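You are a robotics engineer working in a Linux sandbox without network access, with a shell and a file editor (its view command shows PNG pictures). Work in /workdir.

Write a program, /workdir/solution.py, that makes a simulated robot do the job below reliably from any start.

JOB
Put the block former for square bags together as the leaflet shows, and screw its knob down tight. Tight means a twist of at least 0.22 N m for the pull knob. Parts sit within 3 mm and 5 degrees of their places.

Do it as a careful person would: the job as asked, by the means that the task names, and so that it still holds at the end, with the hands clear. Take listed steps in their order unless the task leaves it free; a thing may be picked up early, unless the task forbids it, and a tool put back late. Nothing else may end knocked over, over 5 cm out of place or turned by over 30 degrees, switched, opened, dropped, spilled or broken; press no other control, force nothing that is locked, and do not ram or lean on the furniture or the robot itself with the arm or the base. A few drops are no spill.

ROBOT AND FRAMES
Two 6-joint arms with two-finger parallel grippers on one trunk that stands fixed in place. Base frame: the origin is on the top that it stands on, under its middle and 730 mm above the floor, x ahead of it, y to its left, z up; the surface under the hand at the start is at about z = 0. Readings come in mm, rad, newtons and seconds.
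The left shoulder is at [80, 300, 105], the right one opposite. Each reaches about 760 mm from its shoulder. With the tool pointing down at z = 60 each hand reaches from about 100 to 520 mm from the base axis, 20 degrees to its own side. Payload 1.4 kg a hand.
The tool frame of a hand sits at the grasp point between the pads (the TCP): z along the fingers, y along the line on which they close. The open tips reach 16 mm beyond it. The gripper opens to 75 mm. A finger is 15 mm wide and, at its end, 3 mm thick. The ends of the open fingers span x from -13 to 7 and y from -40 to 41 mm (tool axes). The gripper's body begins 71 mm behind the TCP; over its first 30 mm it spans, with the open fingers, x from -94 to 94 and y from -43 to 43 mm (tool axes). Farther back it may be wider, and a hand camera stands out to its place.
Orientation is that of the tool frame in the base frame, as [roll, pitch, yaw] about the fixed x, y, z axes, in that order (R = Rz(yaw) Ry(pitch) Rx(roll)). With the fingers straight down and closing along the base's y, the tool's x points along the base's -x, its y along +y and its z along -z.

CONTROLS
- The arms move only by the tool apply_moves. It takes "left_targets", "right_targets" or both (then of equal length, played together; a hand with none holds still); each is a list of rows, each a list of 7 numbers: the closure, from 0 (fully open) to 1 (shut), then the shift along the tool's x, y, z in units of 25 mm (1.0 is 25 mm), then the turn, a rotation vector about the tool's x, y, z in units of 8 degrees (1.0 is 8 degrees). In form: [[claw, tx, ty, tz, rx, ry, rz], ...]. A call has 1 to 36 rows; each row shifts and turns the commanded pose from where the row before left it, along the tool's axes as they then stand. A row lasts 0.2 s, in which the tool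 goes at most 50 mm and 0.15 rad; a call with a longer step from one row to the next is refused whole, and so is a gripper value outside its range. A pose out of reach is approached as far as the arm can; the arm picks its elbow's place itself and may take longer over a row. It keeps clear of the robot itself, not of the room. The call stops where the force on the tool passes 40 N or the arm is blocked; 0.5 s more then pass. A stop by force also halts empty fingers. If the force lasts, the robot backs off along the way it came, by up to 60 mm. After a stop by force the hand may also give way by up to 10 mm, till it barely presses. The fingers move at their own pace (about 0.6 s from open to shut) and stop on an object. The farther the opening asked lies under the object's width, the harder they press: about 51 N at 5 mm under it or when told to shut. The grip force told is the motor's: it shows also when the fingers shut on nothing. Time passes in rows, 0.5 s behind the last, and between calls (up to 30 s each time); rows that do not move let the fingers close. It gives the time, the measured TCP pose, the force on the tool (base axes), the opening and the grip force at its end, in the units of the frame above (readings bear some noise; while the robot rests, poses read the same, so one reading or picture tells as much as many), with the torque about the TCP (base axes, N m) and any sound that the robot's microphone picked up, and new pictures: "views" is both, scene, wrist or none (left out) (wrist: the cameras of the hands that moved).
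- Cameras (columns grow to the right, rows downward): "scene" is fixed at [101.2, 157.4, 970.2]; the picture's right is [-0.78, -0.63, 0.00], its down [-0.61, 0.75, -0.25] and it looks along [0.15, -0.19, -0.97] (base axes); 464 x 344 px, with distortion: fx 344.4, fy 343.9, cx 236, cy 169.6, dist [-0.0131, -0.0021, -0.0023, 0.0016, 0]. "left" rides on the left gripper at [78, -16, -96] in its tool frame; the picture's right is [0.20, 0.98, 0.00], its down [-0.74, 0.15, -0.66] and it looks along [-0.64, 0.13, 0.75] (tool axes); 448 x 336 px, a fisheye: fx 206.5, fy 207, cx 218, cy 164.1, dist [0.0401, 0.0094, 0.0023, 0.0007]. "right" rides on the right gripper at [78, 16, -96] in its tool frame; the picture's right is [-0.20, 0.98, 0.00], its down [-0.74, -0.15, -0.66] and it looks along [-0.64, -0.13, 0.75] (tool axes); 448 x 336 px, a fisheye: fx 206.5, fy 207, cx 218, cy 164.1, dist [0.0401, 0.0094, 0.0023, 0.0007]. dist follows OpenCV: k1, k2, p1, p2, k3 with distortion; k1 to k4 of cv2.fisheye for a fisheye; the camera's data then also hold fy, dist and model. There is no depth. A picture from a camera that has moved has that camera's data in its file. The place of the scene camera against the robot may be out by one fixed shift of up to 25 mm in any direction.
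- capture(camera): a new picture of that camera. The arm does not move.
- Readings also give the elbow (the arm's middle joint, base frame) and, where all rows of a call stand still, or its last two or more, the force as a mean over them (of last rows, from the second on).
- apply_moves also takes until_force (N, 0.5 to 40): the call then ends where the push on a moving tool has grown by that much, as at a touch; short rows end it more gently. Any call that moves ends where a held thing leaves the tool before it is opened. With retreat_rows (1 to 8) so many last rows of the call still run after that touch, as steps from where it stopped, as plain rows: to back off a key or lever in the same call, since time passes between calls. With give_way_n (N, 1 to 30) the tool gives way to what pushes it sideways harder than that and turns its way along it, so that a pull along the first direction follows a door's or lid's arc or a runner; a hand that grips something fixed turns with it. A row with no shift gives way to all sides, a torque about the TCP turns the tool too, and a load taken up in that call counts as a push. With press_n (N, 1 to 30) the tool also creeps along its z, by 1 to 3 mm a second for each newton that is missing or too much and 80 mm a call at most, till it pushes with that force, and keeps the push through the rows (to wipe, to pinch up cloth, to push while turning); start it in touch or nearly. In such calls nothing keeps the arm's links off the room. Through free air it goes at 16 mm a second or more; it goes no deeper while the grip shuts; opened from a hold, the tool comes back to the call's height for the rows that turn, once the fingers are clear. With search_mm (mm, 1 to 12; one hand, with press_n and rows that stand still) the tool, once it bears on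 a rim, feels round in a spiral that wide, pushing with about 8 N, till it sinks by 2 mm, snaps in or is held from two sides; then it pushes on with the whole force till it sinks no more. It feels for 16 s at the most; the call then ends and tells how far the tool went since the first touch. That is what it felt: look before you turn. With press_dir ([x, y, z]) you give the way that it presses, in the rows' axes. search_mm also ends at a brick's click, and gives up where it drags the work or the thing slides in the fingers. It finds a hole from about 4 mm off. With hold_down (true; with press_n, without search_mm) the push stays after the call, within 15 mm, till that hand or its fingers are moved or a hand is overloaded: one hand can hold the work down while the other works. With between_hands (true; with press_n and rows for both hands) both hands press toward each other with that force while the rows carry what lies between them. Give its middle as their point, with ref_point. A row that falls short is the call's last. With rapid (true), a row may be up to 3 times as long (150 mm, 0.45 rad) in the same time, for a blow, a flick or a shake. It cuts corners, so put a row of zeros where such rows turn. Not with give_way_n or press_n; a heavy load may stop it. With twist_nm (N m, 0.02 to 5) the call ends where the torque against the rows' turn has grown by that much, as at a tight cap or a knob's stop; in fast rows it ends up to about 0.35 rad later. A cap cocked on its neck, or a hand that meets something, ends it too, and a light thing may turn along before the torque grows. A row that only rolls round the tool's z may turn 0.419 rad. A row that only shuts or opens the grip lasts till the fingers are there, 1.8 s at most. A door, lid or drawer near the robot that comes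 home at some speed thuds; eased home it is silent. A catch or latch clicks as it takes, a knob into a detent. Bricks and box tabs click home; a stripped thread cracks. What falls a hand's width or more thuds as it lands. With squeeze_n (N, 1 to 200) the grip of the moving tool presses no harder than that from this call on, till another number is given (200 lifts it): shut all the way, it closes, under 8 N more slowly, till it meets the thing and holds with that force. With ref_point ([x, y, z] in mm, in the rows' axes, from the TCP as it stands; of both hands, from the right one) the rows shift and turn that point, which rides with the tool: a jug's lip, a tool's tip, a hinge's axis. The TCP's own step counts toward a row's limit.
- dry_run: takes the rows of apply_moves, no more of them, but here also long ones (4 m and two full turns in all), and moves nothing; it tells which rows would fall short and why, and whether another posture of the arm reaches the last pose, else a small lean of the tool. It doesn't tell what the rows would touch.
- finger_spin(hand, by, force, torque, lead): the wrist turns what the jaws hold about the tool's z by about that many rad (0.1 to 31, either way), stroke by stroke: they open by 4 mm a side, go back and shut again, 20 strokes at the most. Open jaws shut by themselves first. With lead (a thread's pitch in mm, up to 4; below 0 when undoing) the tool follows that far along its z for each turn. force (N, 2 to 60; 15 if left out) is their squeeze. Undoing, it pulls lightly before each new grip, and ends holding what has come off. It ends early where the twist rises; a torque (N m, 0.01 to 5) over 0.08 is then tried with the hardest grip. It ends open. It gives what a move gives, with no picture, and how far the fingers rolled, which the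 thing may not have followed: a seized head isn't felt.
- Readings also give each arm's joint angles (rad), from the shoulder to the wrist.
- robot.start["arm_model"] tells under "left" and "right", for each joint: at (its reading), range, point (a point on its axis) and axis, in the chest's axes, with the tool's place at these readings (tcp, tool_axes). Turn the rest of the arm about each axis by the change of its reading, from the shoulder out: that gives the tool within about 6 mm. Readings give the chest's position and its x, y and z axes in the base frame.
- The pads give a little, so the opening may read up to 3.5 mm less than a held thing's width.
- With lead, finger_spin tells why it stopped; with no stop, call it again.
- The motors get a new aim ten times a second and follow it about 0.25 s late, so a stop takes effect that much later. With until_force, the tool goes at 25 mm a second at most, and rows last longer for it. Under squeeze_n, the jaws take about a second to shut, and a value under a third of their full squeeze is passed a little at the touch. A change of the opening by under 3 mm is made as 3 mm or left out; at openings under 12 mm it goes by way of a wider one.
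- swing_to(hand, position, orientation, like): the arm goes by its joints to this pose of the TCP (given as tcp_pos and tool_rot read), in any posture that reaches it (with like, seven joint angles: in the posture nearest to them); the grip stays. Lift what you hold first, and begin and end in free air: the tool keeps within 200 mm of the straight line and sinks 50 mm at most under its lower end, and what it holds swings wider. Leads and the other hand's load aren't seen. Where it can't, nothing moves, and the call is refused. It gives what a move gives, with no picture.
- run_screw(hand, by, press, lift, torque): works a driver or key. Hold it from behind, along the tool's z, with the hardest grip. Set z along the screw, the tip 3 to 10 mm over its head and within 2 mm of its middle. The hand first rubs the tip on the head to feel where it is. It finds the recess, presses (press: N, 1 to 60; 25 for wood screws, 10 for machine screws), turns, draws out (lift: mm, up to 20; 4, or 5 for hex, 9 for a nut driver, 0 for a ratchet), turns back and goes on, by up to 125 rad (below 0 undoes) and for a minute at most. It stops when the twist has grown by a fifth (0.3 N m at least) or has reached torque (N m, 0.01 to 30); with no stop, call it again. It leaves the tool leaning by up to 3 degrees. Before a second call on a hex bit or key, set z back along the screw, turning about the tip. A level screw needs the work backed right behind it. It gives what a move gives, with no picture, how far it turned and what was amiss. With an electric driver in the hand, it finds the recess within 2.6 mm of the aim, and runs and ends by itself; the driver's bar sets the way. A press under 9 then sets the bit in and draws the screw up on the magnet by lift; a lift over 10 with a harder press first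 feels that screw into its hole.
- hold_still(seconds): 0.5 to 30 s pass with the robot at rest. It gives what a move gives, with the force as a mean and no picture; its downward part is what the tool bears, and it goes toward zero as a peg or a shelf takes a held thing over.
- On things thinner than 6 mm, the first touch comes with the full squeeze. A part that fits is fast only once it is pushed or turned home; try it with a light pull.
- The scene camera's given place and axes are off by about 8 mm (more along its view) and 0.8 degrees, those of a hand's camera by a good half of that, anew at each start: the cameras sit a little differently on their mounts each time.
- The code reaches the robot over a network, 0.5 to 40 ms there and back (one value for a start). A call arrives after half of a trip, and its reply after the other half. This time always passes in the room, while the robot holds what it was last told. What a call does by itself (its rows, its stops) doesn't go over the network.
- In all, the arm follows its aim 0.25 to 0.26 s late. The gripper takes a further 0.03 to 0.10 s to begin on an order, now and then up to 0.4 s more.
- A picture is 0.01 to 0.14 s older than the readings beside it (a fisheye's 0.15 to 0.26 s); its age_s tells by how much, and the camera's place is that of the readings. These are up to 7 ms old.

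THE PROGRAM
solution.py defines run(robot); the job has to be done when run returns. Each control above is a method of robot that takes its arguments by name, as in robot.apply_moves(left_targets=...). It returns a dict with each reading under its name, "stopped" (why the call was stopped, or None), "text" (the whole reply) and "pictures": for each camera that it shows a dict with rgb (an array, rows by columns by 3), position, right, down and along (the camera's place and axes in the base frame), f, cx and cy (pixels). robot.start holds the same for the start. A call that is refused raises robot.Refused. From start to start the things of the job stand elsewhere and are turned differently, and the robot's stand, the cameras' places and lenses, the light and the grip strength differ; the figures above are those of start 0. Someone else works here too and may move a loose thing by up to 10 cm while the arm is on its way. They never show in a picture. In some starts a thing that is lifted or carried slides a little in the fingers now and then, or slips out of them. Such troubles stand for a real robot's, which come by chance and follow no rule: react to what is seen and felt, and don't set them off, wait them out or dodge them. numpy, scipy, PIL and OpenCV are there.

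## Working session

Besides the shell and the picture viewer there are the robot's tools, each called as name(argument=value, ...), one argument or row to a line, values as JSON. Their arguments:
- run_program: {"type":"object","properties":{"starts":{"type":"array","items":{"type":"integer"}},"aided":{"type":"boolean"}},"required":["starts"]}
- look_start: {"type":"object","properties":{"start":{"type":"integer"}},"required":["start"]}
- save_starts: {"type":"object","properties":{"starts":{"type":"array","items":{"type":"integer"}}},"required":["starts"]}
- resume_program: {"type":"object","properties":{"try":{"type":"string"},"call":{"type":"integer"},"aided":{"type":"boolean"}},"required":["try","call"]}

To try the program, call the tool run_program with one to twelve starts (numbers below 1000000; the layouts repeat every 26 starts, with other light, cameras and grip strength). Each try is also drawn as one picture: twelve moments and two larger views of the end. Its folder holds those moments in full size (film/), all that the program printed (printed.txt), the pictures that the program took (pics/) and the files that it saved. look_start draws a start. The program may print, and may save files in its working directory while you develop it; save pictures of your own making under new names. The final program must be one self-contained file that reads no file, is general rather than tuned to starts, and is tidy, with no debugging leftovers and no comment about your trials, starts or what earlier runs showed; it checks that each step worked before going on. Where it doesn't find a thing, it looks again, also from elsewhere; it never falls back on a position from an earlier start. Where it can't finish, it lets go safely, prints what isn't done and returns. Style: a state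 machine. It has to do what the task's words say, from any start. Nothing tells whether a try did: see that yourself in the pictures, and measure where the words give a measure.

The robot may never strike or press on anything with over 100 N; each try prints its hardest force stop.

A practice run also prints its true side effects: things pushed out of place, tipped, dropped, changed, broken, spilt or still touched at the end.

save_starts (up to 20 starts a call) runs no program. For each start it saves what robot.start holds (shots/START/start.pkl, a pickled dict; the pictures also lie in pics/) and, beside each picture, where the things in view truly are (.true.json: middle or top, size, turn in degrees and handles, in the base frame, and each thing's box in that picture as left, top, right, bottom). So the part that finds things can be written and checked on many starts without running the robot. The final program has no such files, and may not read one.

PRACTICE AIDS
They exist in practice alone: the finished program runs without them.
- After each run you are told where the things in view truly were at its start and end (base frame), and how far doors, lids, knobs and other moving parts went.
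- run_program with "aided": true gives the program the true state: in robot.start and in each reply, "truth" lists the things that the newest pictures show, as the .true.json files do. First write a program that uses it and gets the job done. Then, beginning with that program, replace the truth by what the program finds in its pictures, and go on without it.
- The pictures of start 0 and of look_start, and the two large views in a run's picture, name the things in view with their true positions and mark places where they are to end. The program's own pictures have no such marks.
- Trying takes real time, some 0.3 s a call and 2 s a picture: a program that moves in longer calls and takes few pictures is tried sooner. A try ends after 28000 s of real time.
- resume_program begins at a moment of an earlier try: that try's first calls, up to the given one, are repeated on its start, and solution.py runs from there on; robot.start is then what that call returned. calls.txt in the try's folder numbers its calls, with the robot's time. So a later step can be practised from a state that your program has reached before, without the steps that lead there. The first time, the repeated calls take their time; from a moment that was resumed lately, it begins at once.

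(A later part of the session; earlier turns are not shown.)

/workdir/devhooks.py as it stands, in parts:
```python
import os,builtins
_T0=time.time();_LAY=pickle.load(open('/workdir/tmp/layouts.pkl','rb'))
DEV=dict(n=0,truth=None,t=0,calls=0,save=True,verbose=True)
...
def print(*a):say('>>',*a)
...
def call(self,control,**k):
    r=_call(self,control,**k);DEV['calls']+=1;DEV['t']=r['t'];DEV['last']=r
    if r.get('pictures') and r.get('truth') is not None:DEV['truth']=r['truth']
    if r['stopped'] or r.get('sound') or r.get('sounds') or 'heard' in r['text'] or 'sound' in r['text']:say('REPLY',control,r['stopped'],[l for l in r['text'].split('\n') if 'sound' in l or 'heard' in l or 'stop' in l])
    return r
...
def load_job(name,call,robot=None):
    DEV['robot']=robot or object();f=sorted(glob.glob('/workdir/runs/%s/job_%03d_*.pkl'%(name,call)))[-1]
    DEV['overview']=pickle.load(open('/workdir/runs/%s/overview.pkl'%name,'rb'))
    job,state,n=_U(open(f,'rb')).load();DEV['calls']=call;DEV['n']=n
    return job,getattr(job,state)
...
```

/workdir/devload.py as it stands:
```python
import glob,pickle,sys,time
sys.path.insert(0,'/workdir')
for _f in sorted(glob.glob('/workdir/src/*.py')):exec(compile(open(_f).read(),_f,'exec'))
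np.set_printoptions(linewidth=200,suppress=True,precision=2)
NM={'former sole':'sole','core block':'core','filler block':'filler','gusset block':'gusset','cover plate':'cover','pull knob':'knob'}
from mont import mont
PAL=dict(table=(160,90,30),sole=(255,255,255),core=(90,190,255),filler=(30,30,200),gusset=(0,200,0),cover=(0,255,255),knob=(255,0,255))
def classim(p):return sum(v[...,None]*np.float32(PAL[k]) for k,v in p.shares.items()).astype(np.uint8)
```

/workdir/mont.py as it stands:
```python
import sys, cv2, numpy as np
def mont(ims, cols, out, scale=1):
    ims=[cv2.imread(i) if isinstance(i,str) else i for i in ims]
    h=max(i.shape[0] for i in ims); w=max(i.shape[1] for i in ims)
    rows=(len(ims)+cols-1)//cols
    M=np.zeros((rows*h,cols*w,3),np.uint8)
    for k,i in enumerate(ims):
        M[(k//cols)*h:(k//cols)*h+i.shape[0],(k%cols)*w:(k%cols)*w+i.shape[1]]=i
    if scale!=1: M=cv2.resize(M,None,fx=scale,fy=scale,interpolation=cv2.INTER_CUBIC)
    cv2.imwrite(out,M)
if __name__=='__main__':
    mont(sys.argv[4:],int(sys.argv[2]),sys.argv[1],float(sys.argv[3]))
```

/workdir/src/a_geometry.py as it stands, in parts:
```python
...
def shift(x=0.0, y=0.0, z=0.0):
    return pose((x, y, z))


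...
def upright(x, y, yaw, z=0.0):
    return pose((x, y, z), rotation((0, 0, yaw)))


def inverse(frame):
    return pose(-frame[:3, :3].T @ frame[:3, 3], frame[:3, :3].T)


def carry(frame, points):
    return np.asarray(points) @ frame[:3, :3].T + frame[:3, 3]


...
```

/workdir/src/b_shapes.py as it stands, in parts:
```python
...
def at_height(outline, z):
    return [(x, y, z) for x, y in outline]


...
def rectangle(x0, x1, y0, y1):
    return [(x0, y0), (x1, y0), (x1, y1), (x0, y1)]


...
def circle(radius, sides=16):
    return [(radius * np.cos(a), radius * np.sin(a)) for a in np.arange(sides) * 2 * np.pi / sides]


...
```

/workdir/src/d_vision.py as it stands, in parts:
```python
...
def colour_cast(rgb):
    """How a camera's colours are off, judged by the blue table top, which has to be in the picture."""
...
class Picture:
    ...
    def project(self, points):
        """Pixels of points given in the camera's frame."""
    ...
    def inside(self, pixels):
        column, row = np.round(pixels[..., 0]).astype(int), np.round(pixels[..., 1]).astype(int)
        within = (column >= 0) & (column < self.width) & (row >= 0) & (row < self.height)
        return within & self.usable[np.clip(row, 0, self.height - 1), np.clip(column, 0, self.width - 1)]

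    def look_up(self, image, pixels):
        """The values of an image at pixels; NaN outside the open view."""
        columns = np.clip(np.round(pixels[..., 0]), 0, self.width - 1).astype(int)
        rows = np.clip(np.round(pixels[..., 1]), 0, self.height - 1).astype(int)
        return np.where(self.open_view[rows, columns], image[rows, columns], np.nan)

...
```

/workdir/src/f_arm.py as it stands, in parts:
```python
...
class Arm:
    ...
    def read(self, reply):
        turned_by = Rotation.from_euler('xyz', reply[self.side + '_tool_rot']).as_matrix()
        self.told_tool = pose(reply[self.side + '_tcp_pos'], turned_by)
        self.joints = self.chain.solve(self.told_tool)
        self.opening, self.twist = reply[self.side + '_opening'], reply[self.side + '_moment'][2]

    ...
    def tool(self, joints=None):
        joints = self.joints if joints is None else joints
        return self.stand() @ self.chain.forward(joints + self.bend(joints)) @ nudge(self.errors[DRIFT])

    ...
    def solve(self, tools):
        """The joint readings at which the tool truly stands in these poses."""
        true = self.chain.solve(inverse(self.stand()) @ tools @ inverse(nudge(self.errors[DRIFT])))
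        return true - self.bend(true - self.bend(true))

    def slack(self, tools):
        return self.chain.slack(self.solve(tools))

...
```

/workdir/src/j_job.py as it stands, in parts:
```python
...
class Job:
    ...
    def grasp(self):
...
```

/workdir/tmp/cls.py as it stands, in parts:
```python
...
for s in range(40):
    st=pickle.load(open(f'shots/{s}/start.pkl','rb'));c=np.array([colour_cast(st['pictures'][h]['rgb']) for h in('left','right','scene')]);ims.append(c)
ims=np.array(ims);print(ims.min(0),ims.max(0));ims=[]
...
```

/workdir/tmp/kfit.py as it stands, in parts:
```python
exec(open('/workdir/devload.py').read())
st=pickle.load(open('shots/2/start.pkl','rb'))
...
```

```bash
cd /workdir; for s in 29 30 32 35 37 38 39 40 41 42 43 44; do echo "== $s: $(grep -c 'STATE approach' runs/023_start$s/log.txt) approaches; $(grep '>> the .* stopped' runs/023_start$s/log.txt | sed 's/.*>> the \(...\)[a-z]* stopped \([-0-9.]*\) .*/\1 \2/' | tr '\n' ' ') $(tail -1 runs/023_start$s/log.txt | cut -d']' -f2)"; grep '>>\|REPLY' runs/023_start$s/log.txt | grep -v 'hand takes\|mm over its' | cut -c1-250; done
```

```text
== 29: 9 approaches; cor 113.8 cor 2.3 fil 101.3 fil 1.2 fil 1.6 gus 101.8 gus 1.5 gus 1.1 cov 1.2   real 834 s cpu 66
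== 30: 10 approaches; cor 1.5 fil 0.7 fil 1.1 gus 101.0 gus 0.8 gus 1.2 cov 0.6   real 832 s cpu 60
== 32: 60 approaches; cor 1.2 fil 1.0 fil 100.8 fil 1.0   real 705 s cpu 132
[402 t645] REPLY apply_moves stopped in row 22 (right hand): the held thing left the tool; the commanded pose is now the measured one ['heard: thud', 'stopped in row 22 (right hand): the held thing left the tool; the commanded pose is now the measure
[402 t645] >> bring: the right arm stopped: stopped in row 22 (right hand): the held thing left the tool; the commanded pose is now the measured one
== 35: 1 approaches;   real 189 s cpu 33
[55 t122] REPLY apply_moves stopped in row 8 (left hand): the held thing left the tool; the commanded pose is now the measured one ['stopped in row 8 (left hand): the held thing left the tool; the commanded pose is now the measured one']
[55 t122] >> set_down: the left arm stopped: stopped in row 8 (left hand): the held thing left the tool; the commanded pose is now the measured one
== 37: 9 approaches; cor 1.2 fil 0.6 fil 7.4 gus 5.8 gus 100.7 gus 101.3 gus 31.3 cov 0.4   real 997 s cpu 65
== 38: 0 approaches;   real 120 s cpu 18
[38 t82] REPLY apply_moves stopped in row 7 (right hand): the arm was blocked; the commanded pose is now the measured one ['stops so far: 1', 'stopped in row 7 (right hand): the arm was blocked; the commanded pose is now the measured one']
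[38 t82] >> survey: the right arm stopped: stopped in row 7 (right hand): the arm was blocked; the commanded pose is now the measured one
== 39: 9 approaches; cor 1.2 fil 0.5 fil 0.1 gus 10.4 gus 100.9 gus 0.4 cov -0.2   real 764 s cpu 59
== 40: 10 approaches; cor 1.4 fil 101.4 fil -0.6 fil 100.8 fil 0.5 gus 4.7 gus 0.5 cov -0.1   real 901 s cpu 78
== 41: 8 approaches; cor 1.0 fil 1.1 fil 0.8 gus 102.1 gus 0.1 gus 0.9 cov 8.5 cov -0.1   real 746 s cpu 62
== 42: 7 approaches; cor 1.2 fil 1.0 fil 101.6 fil 101.8 fil 0.7 gus 1.2 gus 1.1   real 626 s cpu 50
[321 t539] >> grasp: the right arm stopped: out of reach
== 43: 11 approaches; cor 0.6 fil 1.0 fil 0.2 gus 0.4 gus 1.9   real 682 s cpu 54
[364 t608] REPLY apply_moves stopped in row 8 (left hand): the held thing left the tool; the commanded pose is now the measured one ['stopped in row 8 (left hand): the held thing left the tool; the commanded pose is now the measured one']
[364 t608] >> bring: the left arm stopped: stopped in row 8 (left hand): the held thing left the tool; the commanded pose is now the measured one
== 44: 8 approaches; cor 111.2 cor 1.4 fil 100.6 fil 0.4 fil 0.5 gus 98.4 gus 98.2 gus -0.3 gus 5.1 cov 0.7   real 923 s cpu 68
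[436 t759] >> approach: the knob is not seen where it should be
```

```bash
cd /workdir && cat runs/023_start38/log.txt | cut -c1-200; python - <<'EOF'
import glob
from mont import mont
fs=sorted(glob.glob('runs/023_start38/film/*.png'))
mont(fs[-4:],2,'tmp/a.png',1.2)
EOF
```

```text
[0 t0] STATE survey
[19 t43] look 1 l  
[21 t49] look 2 l  
[23 t54] look 3 l  
[25 t58] look 4 l  
[27 t61] look 5 l  
[31 t69] look 6 r  
[33 t73] look 7 r  
[35 t77] look 8 r  
[37 t80] look 9 r  
[38 t82] REPLY apply_moves stopped in row 7 (right hand): the arm was blocked; the commanded pose is now the measured one ['stops so far: 1', 'stopped in row 7 (right hand): the arm was blocked; the c
[38 t82] >> survey: the right arm stopped: stopped in row 7 (right hand): the arm was blocked; the commanded pose is now the measured one
[38 t82] STATE recover
[38 t82] real 120 s cpu 18
```

View /workdir/tmp/a.png

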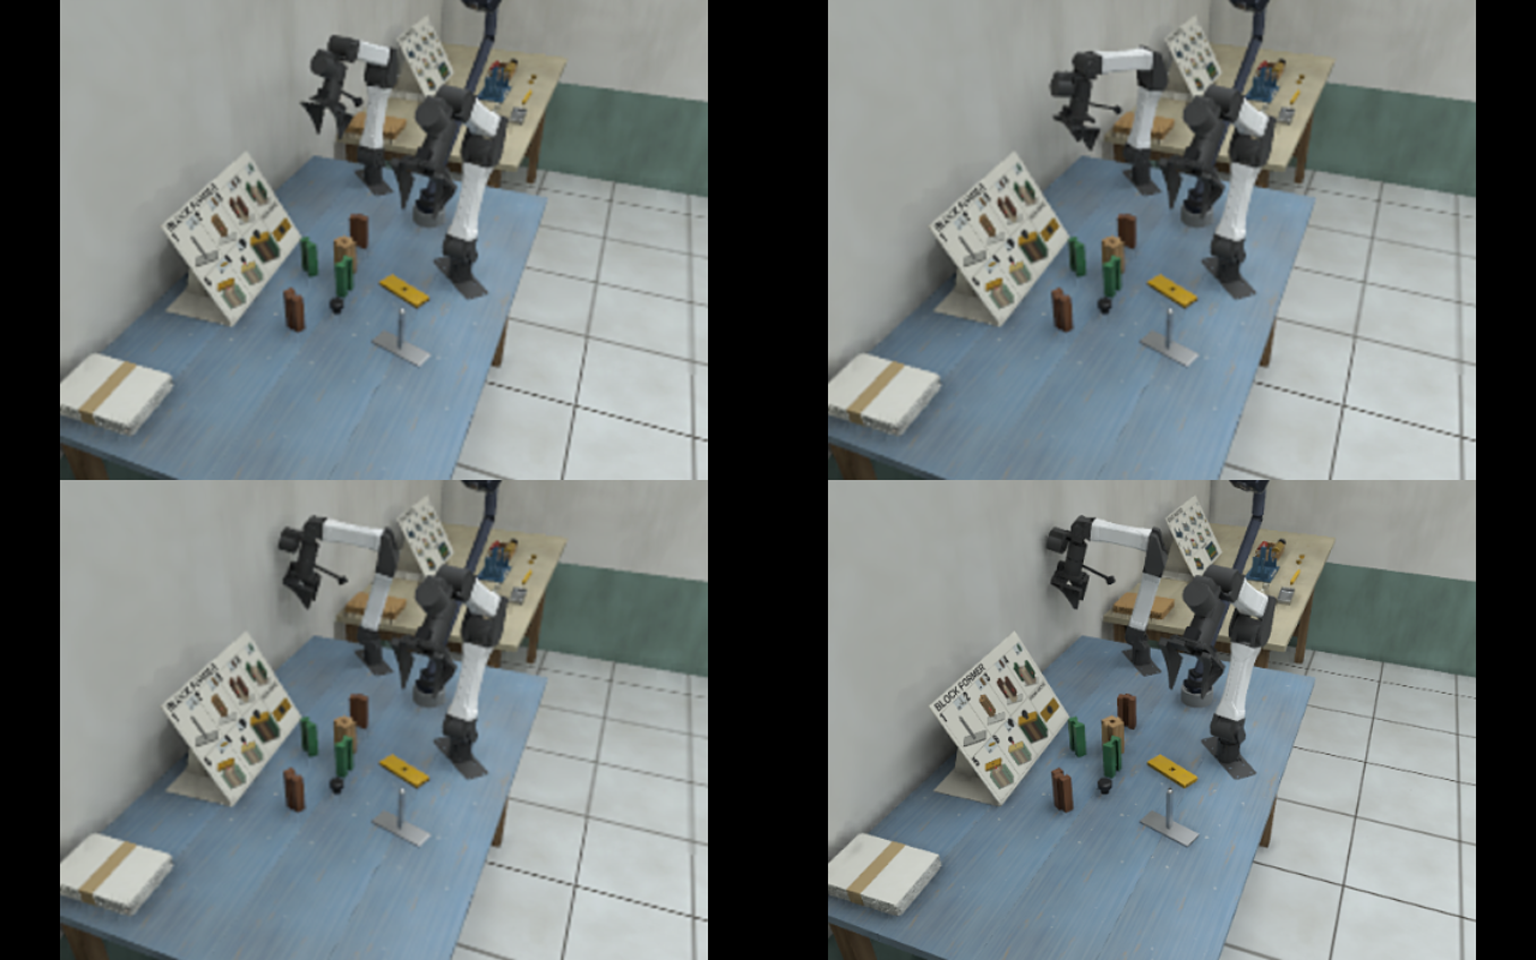

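```bash
cd /workdir && python - <<'EOF'
import pickle,numpy as np
np.set_printoptions(precision=2,suppress=True,linewidth=200)
for r in('023_start38','023_start39'):
  JL=pickle.load(open(f'runs/{r}/joints.pkl','rb'))
  for e in JL:
    if 34<e['call']<40:print(e['call'],e['side'],e['rows'],e['before'],e['after'],e['cmd'],e['force'])
EOF
tail -5 runs/023_start38/calls.txt
```

```text
35 right 1 [ 0.19 -0.26  1.71  1.42  1.58  0.01] [ 0.19 -0.26  1.71  1.42  1.59  0.01] [ 0.18 -0.27  1.69  1.41  1.59  0.01] [-0.2, 1.8, -2.1]
36 right 6 [ 0.19 -0.26  1.71  1.42  1.59  0.01] [-0.15 -0.27  1.43  1.42  1.6   0.01] [-0.16 -0.28  1.42  1.43  1.61  0.02] [-0.3, 1.3, -4.2]
37 right 1 [-0.15 -0.27  1.43  1.42  1.6   0.01] [-0.15 -0.27  1.43  1.42  1.6   0.01] [-0.16 -0.28  1.42  1.43  1.61  0.02] [-0.9, 1.8, -4.2]
35 right 1 [-0.2  -0.27  1.45  1.5   1.52 -0.  ] [-0.2  -0.27  1.44  1.5   1.52 -0.  ] [-0.21 -0.28  1.43  1.51  1.5  -0.01] [0.2, 1.1, -3.3]
36 right 7 [-0.2  -0.27  1.44  1.5   1.52 -0.  ] [-0.63 -0.26  1.73  1.5   1.51  0.02] [-0.64 -0.25  1.74  1.49  1.5   0.01] [1.5, 0.3, 2.7]
37 right 1 [-0.63 -0.26  1.73  1.5   1.51  0.02] [-0.63 -0.26  1.73  1.5   1.51  0.02] [-0.64 -0.25  1.74  1.49  1.5   0.01] [1.4, 0.3, 2.8]
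38 right 7 [-0.63 -0.26  1.73  1.5   1.51  0.02] [-0.63 -0.34  1.31  1.48  1.54 -0.01] [-0.63 -0.34  1.29  1.48  1.53 -0.01] [1.0, 2.2, -2.1]
39 left 2 [-0.56 -0.33  1.29  1.41  1.6   0.02] [-0.56 -0.33  1.29  1.41  1.6   0.02] [-0.55 -0.34  1.29  1.39  1.61  0.03] [-1.2, -0.5, -1.7]
34 76.4 s apply_moves
35 77.1 s apply_moves
36 79.4 s apply_moves
37 80.1 s apply_moves
38 82.2 s apply_moves
```

```bash
cd /workdir && ls shots | tr '\n' ' '; cat > tmp/wall.py <<'EOF'
exec(open('/workdir/devload.py').read())
LAY=pickle.load(open('tmp/layouts.pkl','rb'))
ims=[]
G=np.stack(np.meshgrid(np.arange(1100,-400,-5.),np.arange(1000,-1000,-5.),0.,indexing='ij'),-1)[:,:,0]
px=lambda p:(int((1000-p[1])/5),int((1100-p[0])/5))
for s in range(26):
    st=pickle.load(open(f'shots/{s}/start.pkl','rb'))
    L=[t for t in LAY[s] if t['name']=='leaflet'][0]
    print(s,L['centre'][:2],L['yaw'],[(t['centre'][:2],t['yaw']) for t in LAY[s] if 'bag' in t['name']],st['left_tcp_pos'],st['right_tcp_pos'])
    im=np.zeros(G.shape[:2]+(3,),np.uint8)
    for c in('scene','left','right'):
        d=st['pictures'][c];p=Picture(d,colour_cast(d['rgb']));q=p.project(carry(inverse(p.told_pose),G));ok=p.inside(q)&(carry(inverse(p.told_pose),G)[...,2]>0)
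        tab=ok&(p.look_up(p.shares['table'],q)>0.7)
        if c=='scene':im[ok]=(90,90,90);im[tab]=(200,120,40)
        else:im[tab]=im[tab]//2+np.uint8((0,120,0) if c=='left' else (0,0,120))
    for b in((60,300),(60,-300),(0,0)):cv2.circle(im,px(b),6,(255,255,255),1)
    F=upright(*L['centre'][:2],L['yaw']*DEG);cv2.polylines(im,[np.int32([px(p) for p in carry(F,at_height(rectangle(-210,210,-96,96),0))])],True,(0,255,255))
    cv2.putText(im,str(s),(5,25),0,0.8,(255,255,255),2);ims.append(im)
mont(ims,6,'tmp/a.png',0.8)
EOF
OMP_NUM_THREADS=1 python tmp/wall.py
```

```text
0 1 10 11 12 13 14 15 16 17 18 19 2 20 21 22 23 24 25 26 27 28 29 3 30 31 32 33 34 35 36 37 38 39 4 5 6 7 8 9 0 [661.0, -37.0] -89.0 [([660.0, 510.0], 2.0)] [397.3, 294.3, 116.0] [397.3, -294.8, 123.5]
1 [649.0, -30.0] -91.0 [([660.0, 510.0], 2.0)] [397.3, 294.7, 114.0] [398.0, -294.4, 121.7]
2 [650.0, 63.0] -84.0 [([660.0, 610.0], 2.0)] [397.8, 294.4, 126.6] [398.6, -295.6, 121.5]
3 [637.0, 156.0] -94.0 [([660.0, 610.0], 2.0)] [397.5, 293.9, 114.7] [397.5, -294.1, 122.0]
4 [617.0, 82.0] -43.0 [([247.0, 474.0], 47.0)] [306.6, 295.3, 143.2] [397.8, -295.2, 121.9]
5 [538.0, -15.0] -141.0 [] [398.1, 294.5, 111.5] [298.8, -242.4, 124.9]
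6 [653.0, -20.0] -89.0 [([660.0, 510.0], 2.0)] [397.6, 294.6, 115.5] [398.5, -295.1, 121.7]
7 [636.0, -9.0] -88.0 [([660.0, 510.0], 2.0)] [398.1, 294.7, 114.2] [397.5, -295.1, 121.5]
8 [646.0, -29.0] -91.0 [([660.0, 510.0], 2.0)] [397.3, 294.4, 114.6] [398.8, -294.3, 122.1]
9 [652.0, -202.0] -95.0 [([660.0, 410.0], 2.0)] [398.0, 295.0, 114.6] [397.9, -294.8, 121.7]
10 [462.0, -261.0] -134.0 [] [397.3, 295.0, 118.3] [299.5, -242.8, 125.5]
11 [625.0, 25.0] -88.0 [([660.0, 610.0], 2.0)] [397.0, 294.0, 120.0] [397.3, -293.9, 126.3]
12 [609.0, 39.0] -131.0 [] [397.7, 294.3, 116.9] [386.9, -217.7, 124.0]
13 [653.0, -45.0] -93.0 [([660.0, 510.0], 2.0)] [397.6, 294.7, 118.1] [398.5, -294.8, 124.1]
14 [482.0, -241.0] -134.0 [] [397.4, 294.7, 117.4] [299.0, -242.1, 125.3]
15 [594.0, 53.0] -87.0 [([610.0, 560.0], 2.0)] [398.0, 294.8, 114.8] [398.4, -294.5, 122.1]
16 [597.0, -132.0] -133.0 [] [397.9, 294.3, 116.6] [305.9, -295.2, 125.2]
17 [598.0, -34.0] -139.0 [] [397.5, 294.8, 117.6] [306.2, -294.7, 125.0]
18 [636.0, 202.0] -97.0 [] [397.5, 295.7, 121.8] [398.2, -294.3, 122.0]
19 [622.0, 56.0] -144.0 [] [397.4, 294.4, 121.0] [387.7, -220.0, 119.1]
20 [595.0, 115.0] -94.0 [([610.0, 660.0], 2.0)] [397.3, 294.7, 107.2] [398.1, -295.2, 121.4]
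21 [622.0, -58.0] -89.0 [([660.0, 510.0], 2.0)] [397.1, 294.5, 114.2] [397.5, -294.2, 121.7]
22 [639.0, -18.0] -93.0 [([660.0, 610.0], 2.0)] [397.7, 294.2, 114.3] [397.7, -295.0, 121.9]
23 [660.0, 56.0] -93.0 [([660.0, 510.0], 2.0)] [397.9, 294.1, 114.7] [398.2, -295.1, 122.2]
24 [699.0, -9.0] -40.0 [([247.0, 474.0], 47.0)] [398.4, 294.3, 114.4] [398.0, -294.5, 121.6]
25 [479.0, -334.0] -177.0 [] [397.2, 293.7, 116.7] [387.9, -220.1, 123.8]
```

View /workdir/tmp/a.png

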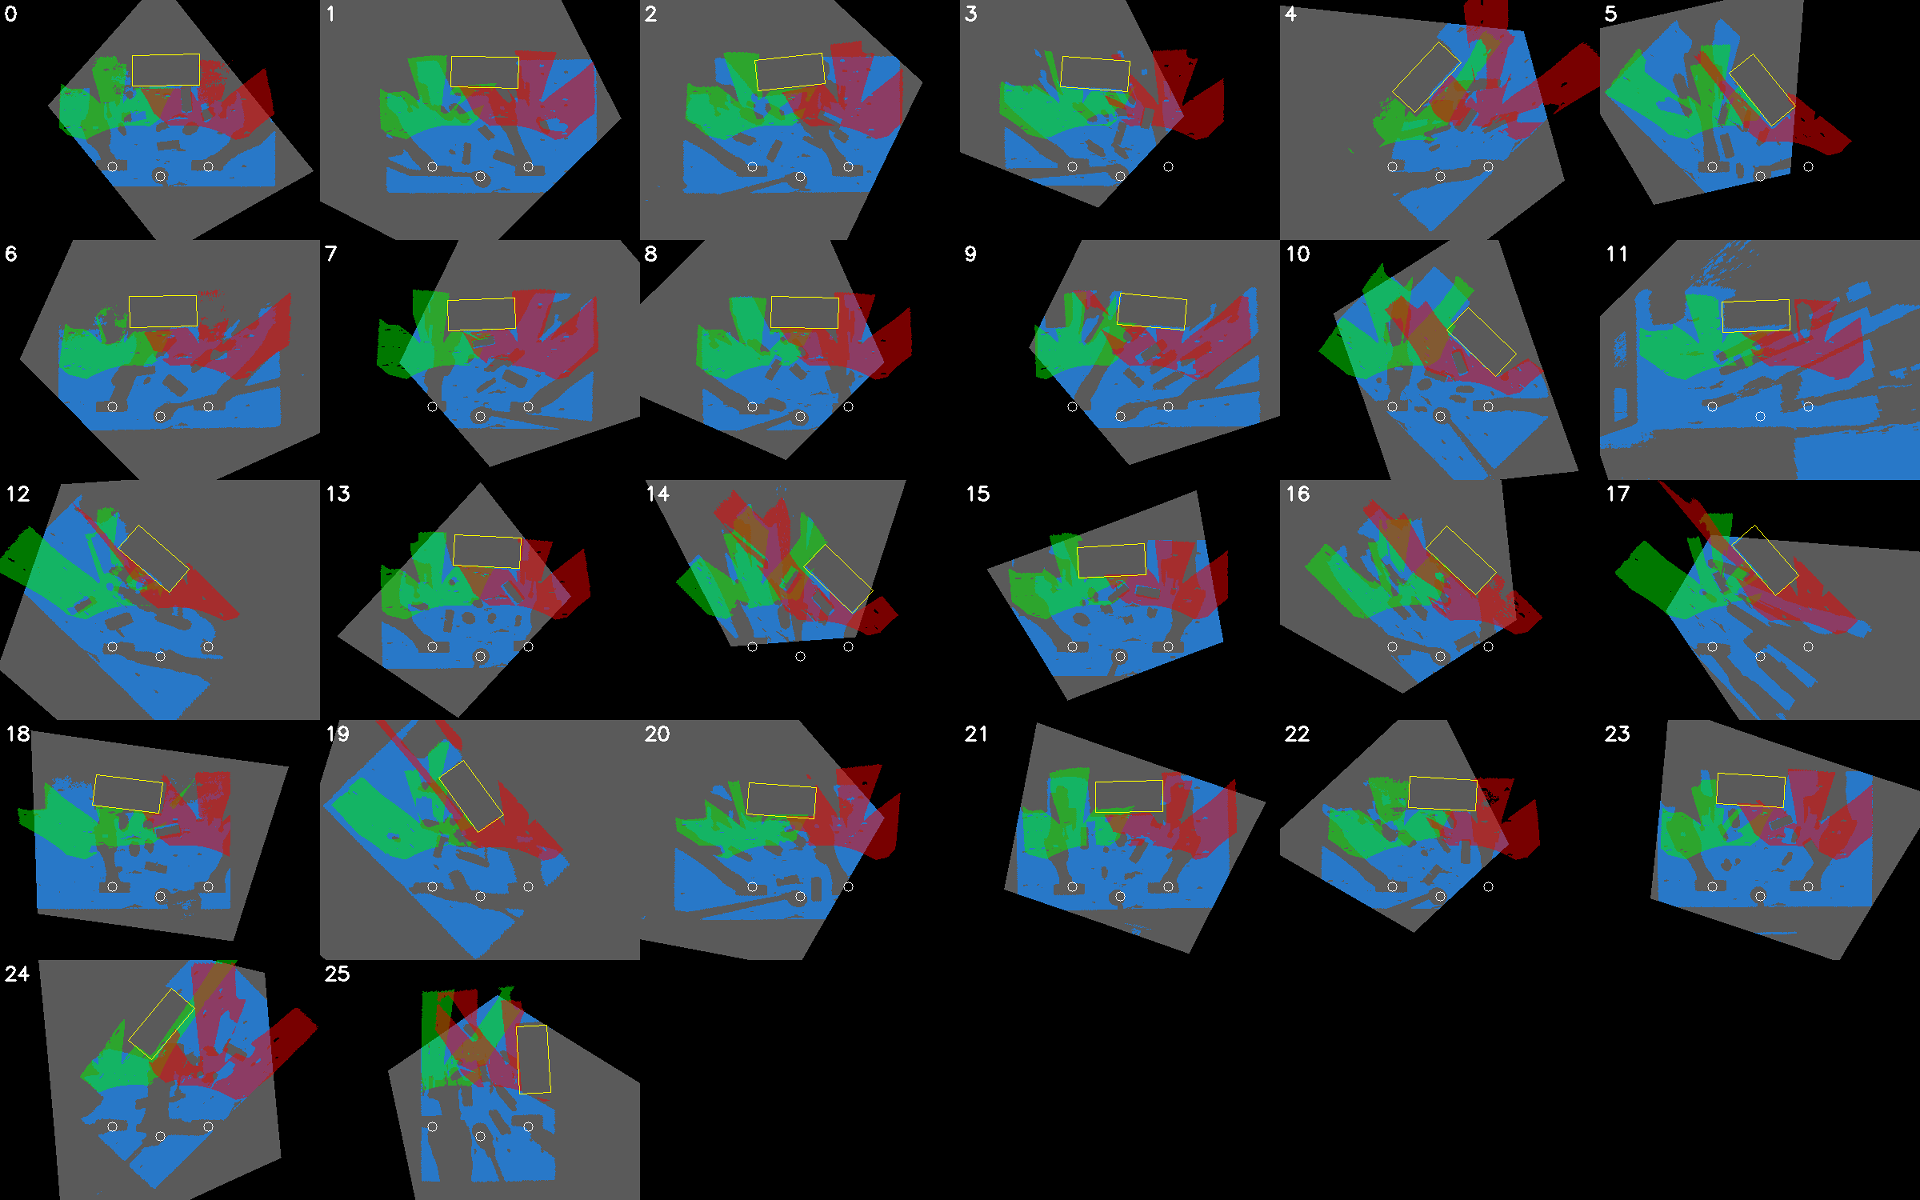

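```bash
cd /workdir && grep -v 'creep\|settle' runs/023_start32/log.txt | awk '/STATE approach/{n++} n>=3 && n<=6' | cut -c1-200 | head -40; echo; tail -12 runs/023_start42/log.txt | cut -c1-220; echo; tail -6 runs/023_start44/log.txt | cut -c1-220
```

```text
[88 t165] STATE approach
[91 t172] look 21 l cor s0.87 c0.86 u3 
[91 t172] STATE grasp
[94 t176] look 22 l cor s0.89 c0.90 u5 
[102 t186] look 23 l cor* s0.88 c0.85 u0 
[102 t186] STATE bring
[104 t191] look 24 l cor* s0.84 c0.85 u0 est [  0.3 -57.9 146.8] yaw 0.1 | true [ -2.1 -57.9 145. ] yaw 0 tilt 1
[106 t194] look 25 l cor* s0.84 c0.83 u6, sol= s0.83 c0.91 u1 est [  0.9 -59.2 109. ] yaw 0.2 | true [ -2.  -57.9 107. ] yaw 0 tilt 1
[106 t194] STATE align
[110 t200] look 26 l cor* s0.84 c0.86 u0, sol= s0.95 c0.90 u0 est [ -0.2  -0.5 116.3] yaw -0.1 | true [ -2.    0.1 114. ] yaw 0 tilt 0
[110 t200] STATE insert
[124 t219] >> the core stopped 1.2 mm over its seat
[124 t219] STATE release
[128 t224] look 27 l cor= s0.84 c0.79 u2, sol= s0.67 c0.38 u1 
[128 t224] STATE plan
[128 t224] >> the left hand takes the filler to its seat
[128 t224] STATE approach
[131 t231] look 28 l fil s0.85 c0.97 u2 
[131 t231] STATE plan
[131 t231] >> the left hand takes the filler to its seat
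[131 t231] STATE approach
[134 t235] look 29 l fil s0.68 c0.90 u1 
[134 t235] STATE plan
[134 t235] >> the left hand takes the filler to its seat
[134 t235] STATE approach
[137 t239] look 30 l fil s0.85 c0.97 u11 
[137 t239] STATE plan
[137 t239] >> the right hand takes the filler to its seat

[309 t514] STATE release
[313 t519] look 63 l fil= s0.85 c0.84 u1, cor= s0.94 c0.92 u0, fil= s0.76 c0.89 u2, gus= s0.93 c0.90 u1 
[313 t519] STATE plan
[313 t519] >> the right hand takes the cover to its seat
[313 t519] STATE approach
[317 t534] look 64 r cov s0.94 c0.97 u1, gus= s0.80 c0.98 u1, fil= s0.85 c0.59 u3, cor= s0.81 c0.86 u1, sol= FAIL s0.35 c-0.24 u5 
[317 t534] STATE grasp
[319 t537]   creep True 2 1.1,1.3,-0.2 1.5,2.3,0.2
[320 t538] look 65 r cov s0.95 c0.97 u1, gus= s0.77 c0.98 u1, fil= s0.81 c0.68 u1, cor= s0.89 c0.87 u0, sol= FAIL s0.40 c-0.09 u3 
[321 t539] >> grasp: the right arm stopped: out of reach
[321 t539] STATE recover
[321 t539] real 626 s cpu 50

[433 t750] >> the left hand takes the knob to a free spot
[433 t750] STATE approach
[436 t759] look 86 l kno FAIL s0.95 c0.29 u2 
[436 t759] >> approach: the knob is not seen where it should be
[436 t759] STATE recover
[436 t759] real 923 s cpu 68
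```

```bash
cd /workdir && grep '>> the .* hand takes' runs/023_start32/log.txt | cut -d']' -f2 | uniq -c | head -40;  grep -v 'creep\|settle\|STATE' runs/023_start32/log.txt | sed -n '48,75p' | cut -c1-120; cat > tmp/j1.py <<'EOF'
exec(open('/workdir/devload.py').read());exec(open('/workdir/devhooks.py').read())
job,st=load_job('023_start42',321);arm=job.arm
print(job.move.grasp,arm.joints,arm.chain.slack(arm.joints),arm.lead)
g=job.part.frame@job.move.grasp.tool
for b in (38,26,15,6,0):print(b,arm.solve(g@shift(z=-b)),arm.slack(g@shift(z=-b)))
print(arm.chain.solve(arm.command),arm.tool()[:3,3])
EOF
OMP_NUM_THREADS=1 python tmp/j1.py; python mont.py tmp/a.png 2 1 runs/023_start44/dbg_086.jpg runs/023_start42/dbg_065.jpg
```

```text
      1  >> the right hand takes the cover to a free spot
      1  >> the left hand takes the sole to its seat
      1  >> the left hand takes the core to its seat
      3  >> the left hand takes the filler to its seat
      1  >> the right hand takes the filler to its seat
      1  >> the left hand takes the filler to a free spot
      1  >> the left hand takes the filler to its seat
      1  >> the left hand takes the filler to a free spot
      1  >> the left hand takes the filler to its seat
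      1  >> the left hand takes the filler to a free spot
      1  >> the left hand takes the filler to its seat
      1  >> the left hand takes the filler to a free spot
      1  >> the left hand takes the filler to its seat
      1  >> the left hand takes the filler to a free spot
      1  >> the left hand takes the filler to its seat
      1  >> the left hand takes the filler to a free spot
      1  >> the left hand takes the filler to its seat
      1  >> the left hand takes the filler to a free spot
      1  >> the left hand takes the filler to its seat
      1  >> the left hand takes the filler to a free spot
      1  >> the left hand takes the filler to its seat
      1  >> the left hand takes the filler to a free spot
      1  >> the left hand takes the filler to its seat
      1  >> the left hand takes the filler to a free spot
      1  >> the left hand takes the filler to its seat
      1  >> the left hand takes the filler to a free spot
      1  >> the left hand takes the filler to its seat
      1  >> the left hand takes the filler to a free spot
      1  >> the left hand takes the filler to its seat
      1  >> the left hand takes the filler to a free spot
      1  >> the left hand takes the filler to its seat
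      1  >> the left hand takes the filler to a free spot
      1  >> the left hand takes the filler to its seat
      1  >> the left hand takes the filler to a free spot
      1  >> the left hand takes the filler to its seat
      1  >> the left hand takes the filler to a free spot
      1  >> the left hand takes the filler to its seat
      1  >> the left hand takes the filler to a free spot
      1  >> the left hand takes the filler to its seat
      1  >> the left hand takes the filler to a free spot
[180 t310] look 38 l fil s0.68 c0.90 u1 
[180 t310] >> the left hand takes the filler to its seat
[183 t314] look 39 l fil s0.85 c0.97 u1 
[183 t314] >> the left hand takes the filler to a free spot
[186 t320] look 40 l fil s0.68 c0.90 u8 
[186 t320] >> the left hand takes the filler to its seat
[189 t324] look 41 l fil s0.86 c0.97 u8 
[189 t324] >> the left hand takes the filler to a free spot
[192 t328] look 42 l fil s0.68 c0.90 u8 
[192 t328] >> the left hand takes the filler to its seat
[195 t333] look 43 l fil s0.86 c0.97 u4 
[195 t333] >> the left hand takes the filler to a free spot
[198 t338] look 44 l fil s0.67 c0.90 u5 
[198 t338] >> the left hand takes the filler to its seat
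[201 t342] look 45 l fil s0.85 c0.97 u7 
[201 t342] >> the left hand takes the filler to a free spot
[204 t346] look 46 l fil s0.68 c0.90 u6 
[204 t346] >> the left hand takes the filler to its seat
[207 t350] look 47 l fil s0.86 c0.97 u6 
[207 t350] >> the left hand takes the filler to a free spot
[210 t355] look 48 l fil s0.70 c0.89 u5 
[210 t355] >> the left hand takes the filler to its seat
[213 t358] look 49 l fil s0.84 c0.97 u7 
[213 t358] >> the left hand takes the filler to a free spot
[216 t363] look 50 l fil s0.70 c0.89 u9 
[216 t363] >> the left hand takes the filler to its seat
[219 t367] look 51 l fil s0.85 c0.97 u7 
[219 t367] >> the left hand takes the filler to a free spot
```

```bash
cd /workdir && rm -f log.txt; sed -i 's/^exec(open(.\/workdir\/devload.py.).read());exec(open(.\/workdir\/devhooks.py.).read())/&;print=builtins.print/' tmp/j1.py; OMP_NUM_THREADS=1 python tmp/j1.py; python mont.py tmp/a.png 2 1 runs/023_start44/dbg_086.jpg runs/023_start42/dbg_065.jpg runs/023_start32/dbg_038.jpg runs/023_start32/dbg_039.jpg
```

```text
Grasp(tool=array([[-0.93,  0.  ,  0.37,  0.  ],
       [ 0.  ,  1.  ,  0.  ,  0.  ],
       [-0.37,  0.  , -0.93, 19.38],
       [ 0.  ,  0.  ,  0.  ,  1.  ]]), width=50.0, opening=75.0, cost=0.3333333333333333, for_seat=True) [ 1.06 -0.64  2.55  0.97  1.23 -0.94] 0.5064545373517353 [[-0.01 -0.01 -0.02 -0.01 -0.01 -0.01]
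 [ 0.01  0.01  0.01  0.01  0.01  0.01]]
38 [ 1.03 -0.65  2.52  1.04  1.22 -0.97] 0.49245184136480025
26 [ 1.06 -0.64  2.56  0.98  1.23 -0.94] 0.4968245217917975
15 [ 1.09 -0.62  2.59  0.92  1.23 -0.91] 0.461960469149691
6 [ 1.11 -0.6   2.62  0.87  1.24 -0.89] 0.4344655965047135
0 [ 1.13 -0.59  2.64  0.83  1.24 -0.88] 0.4166843121297559
[ 1.06 -0.64  2.55  0.97  1.23 -0.94] [ 108.61 -166.81   46.6 ]
```

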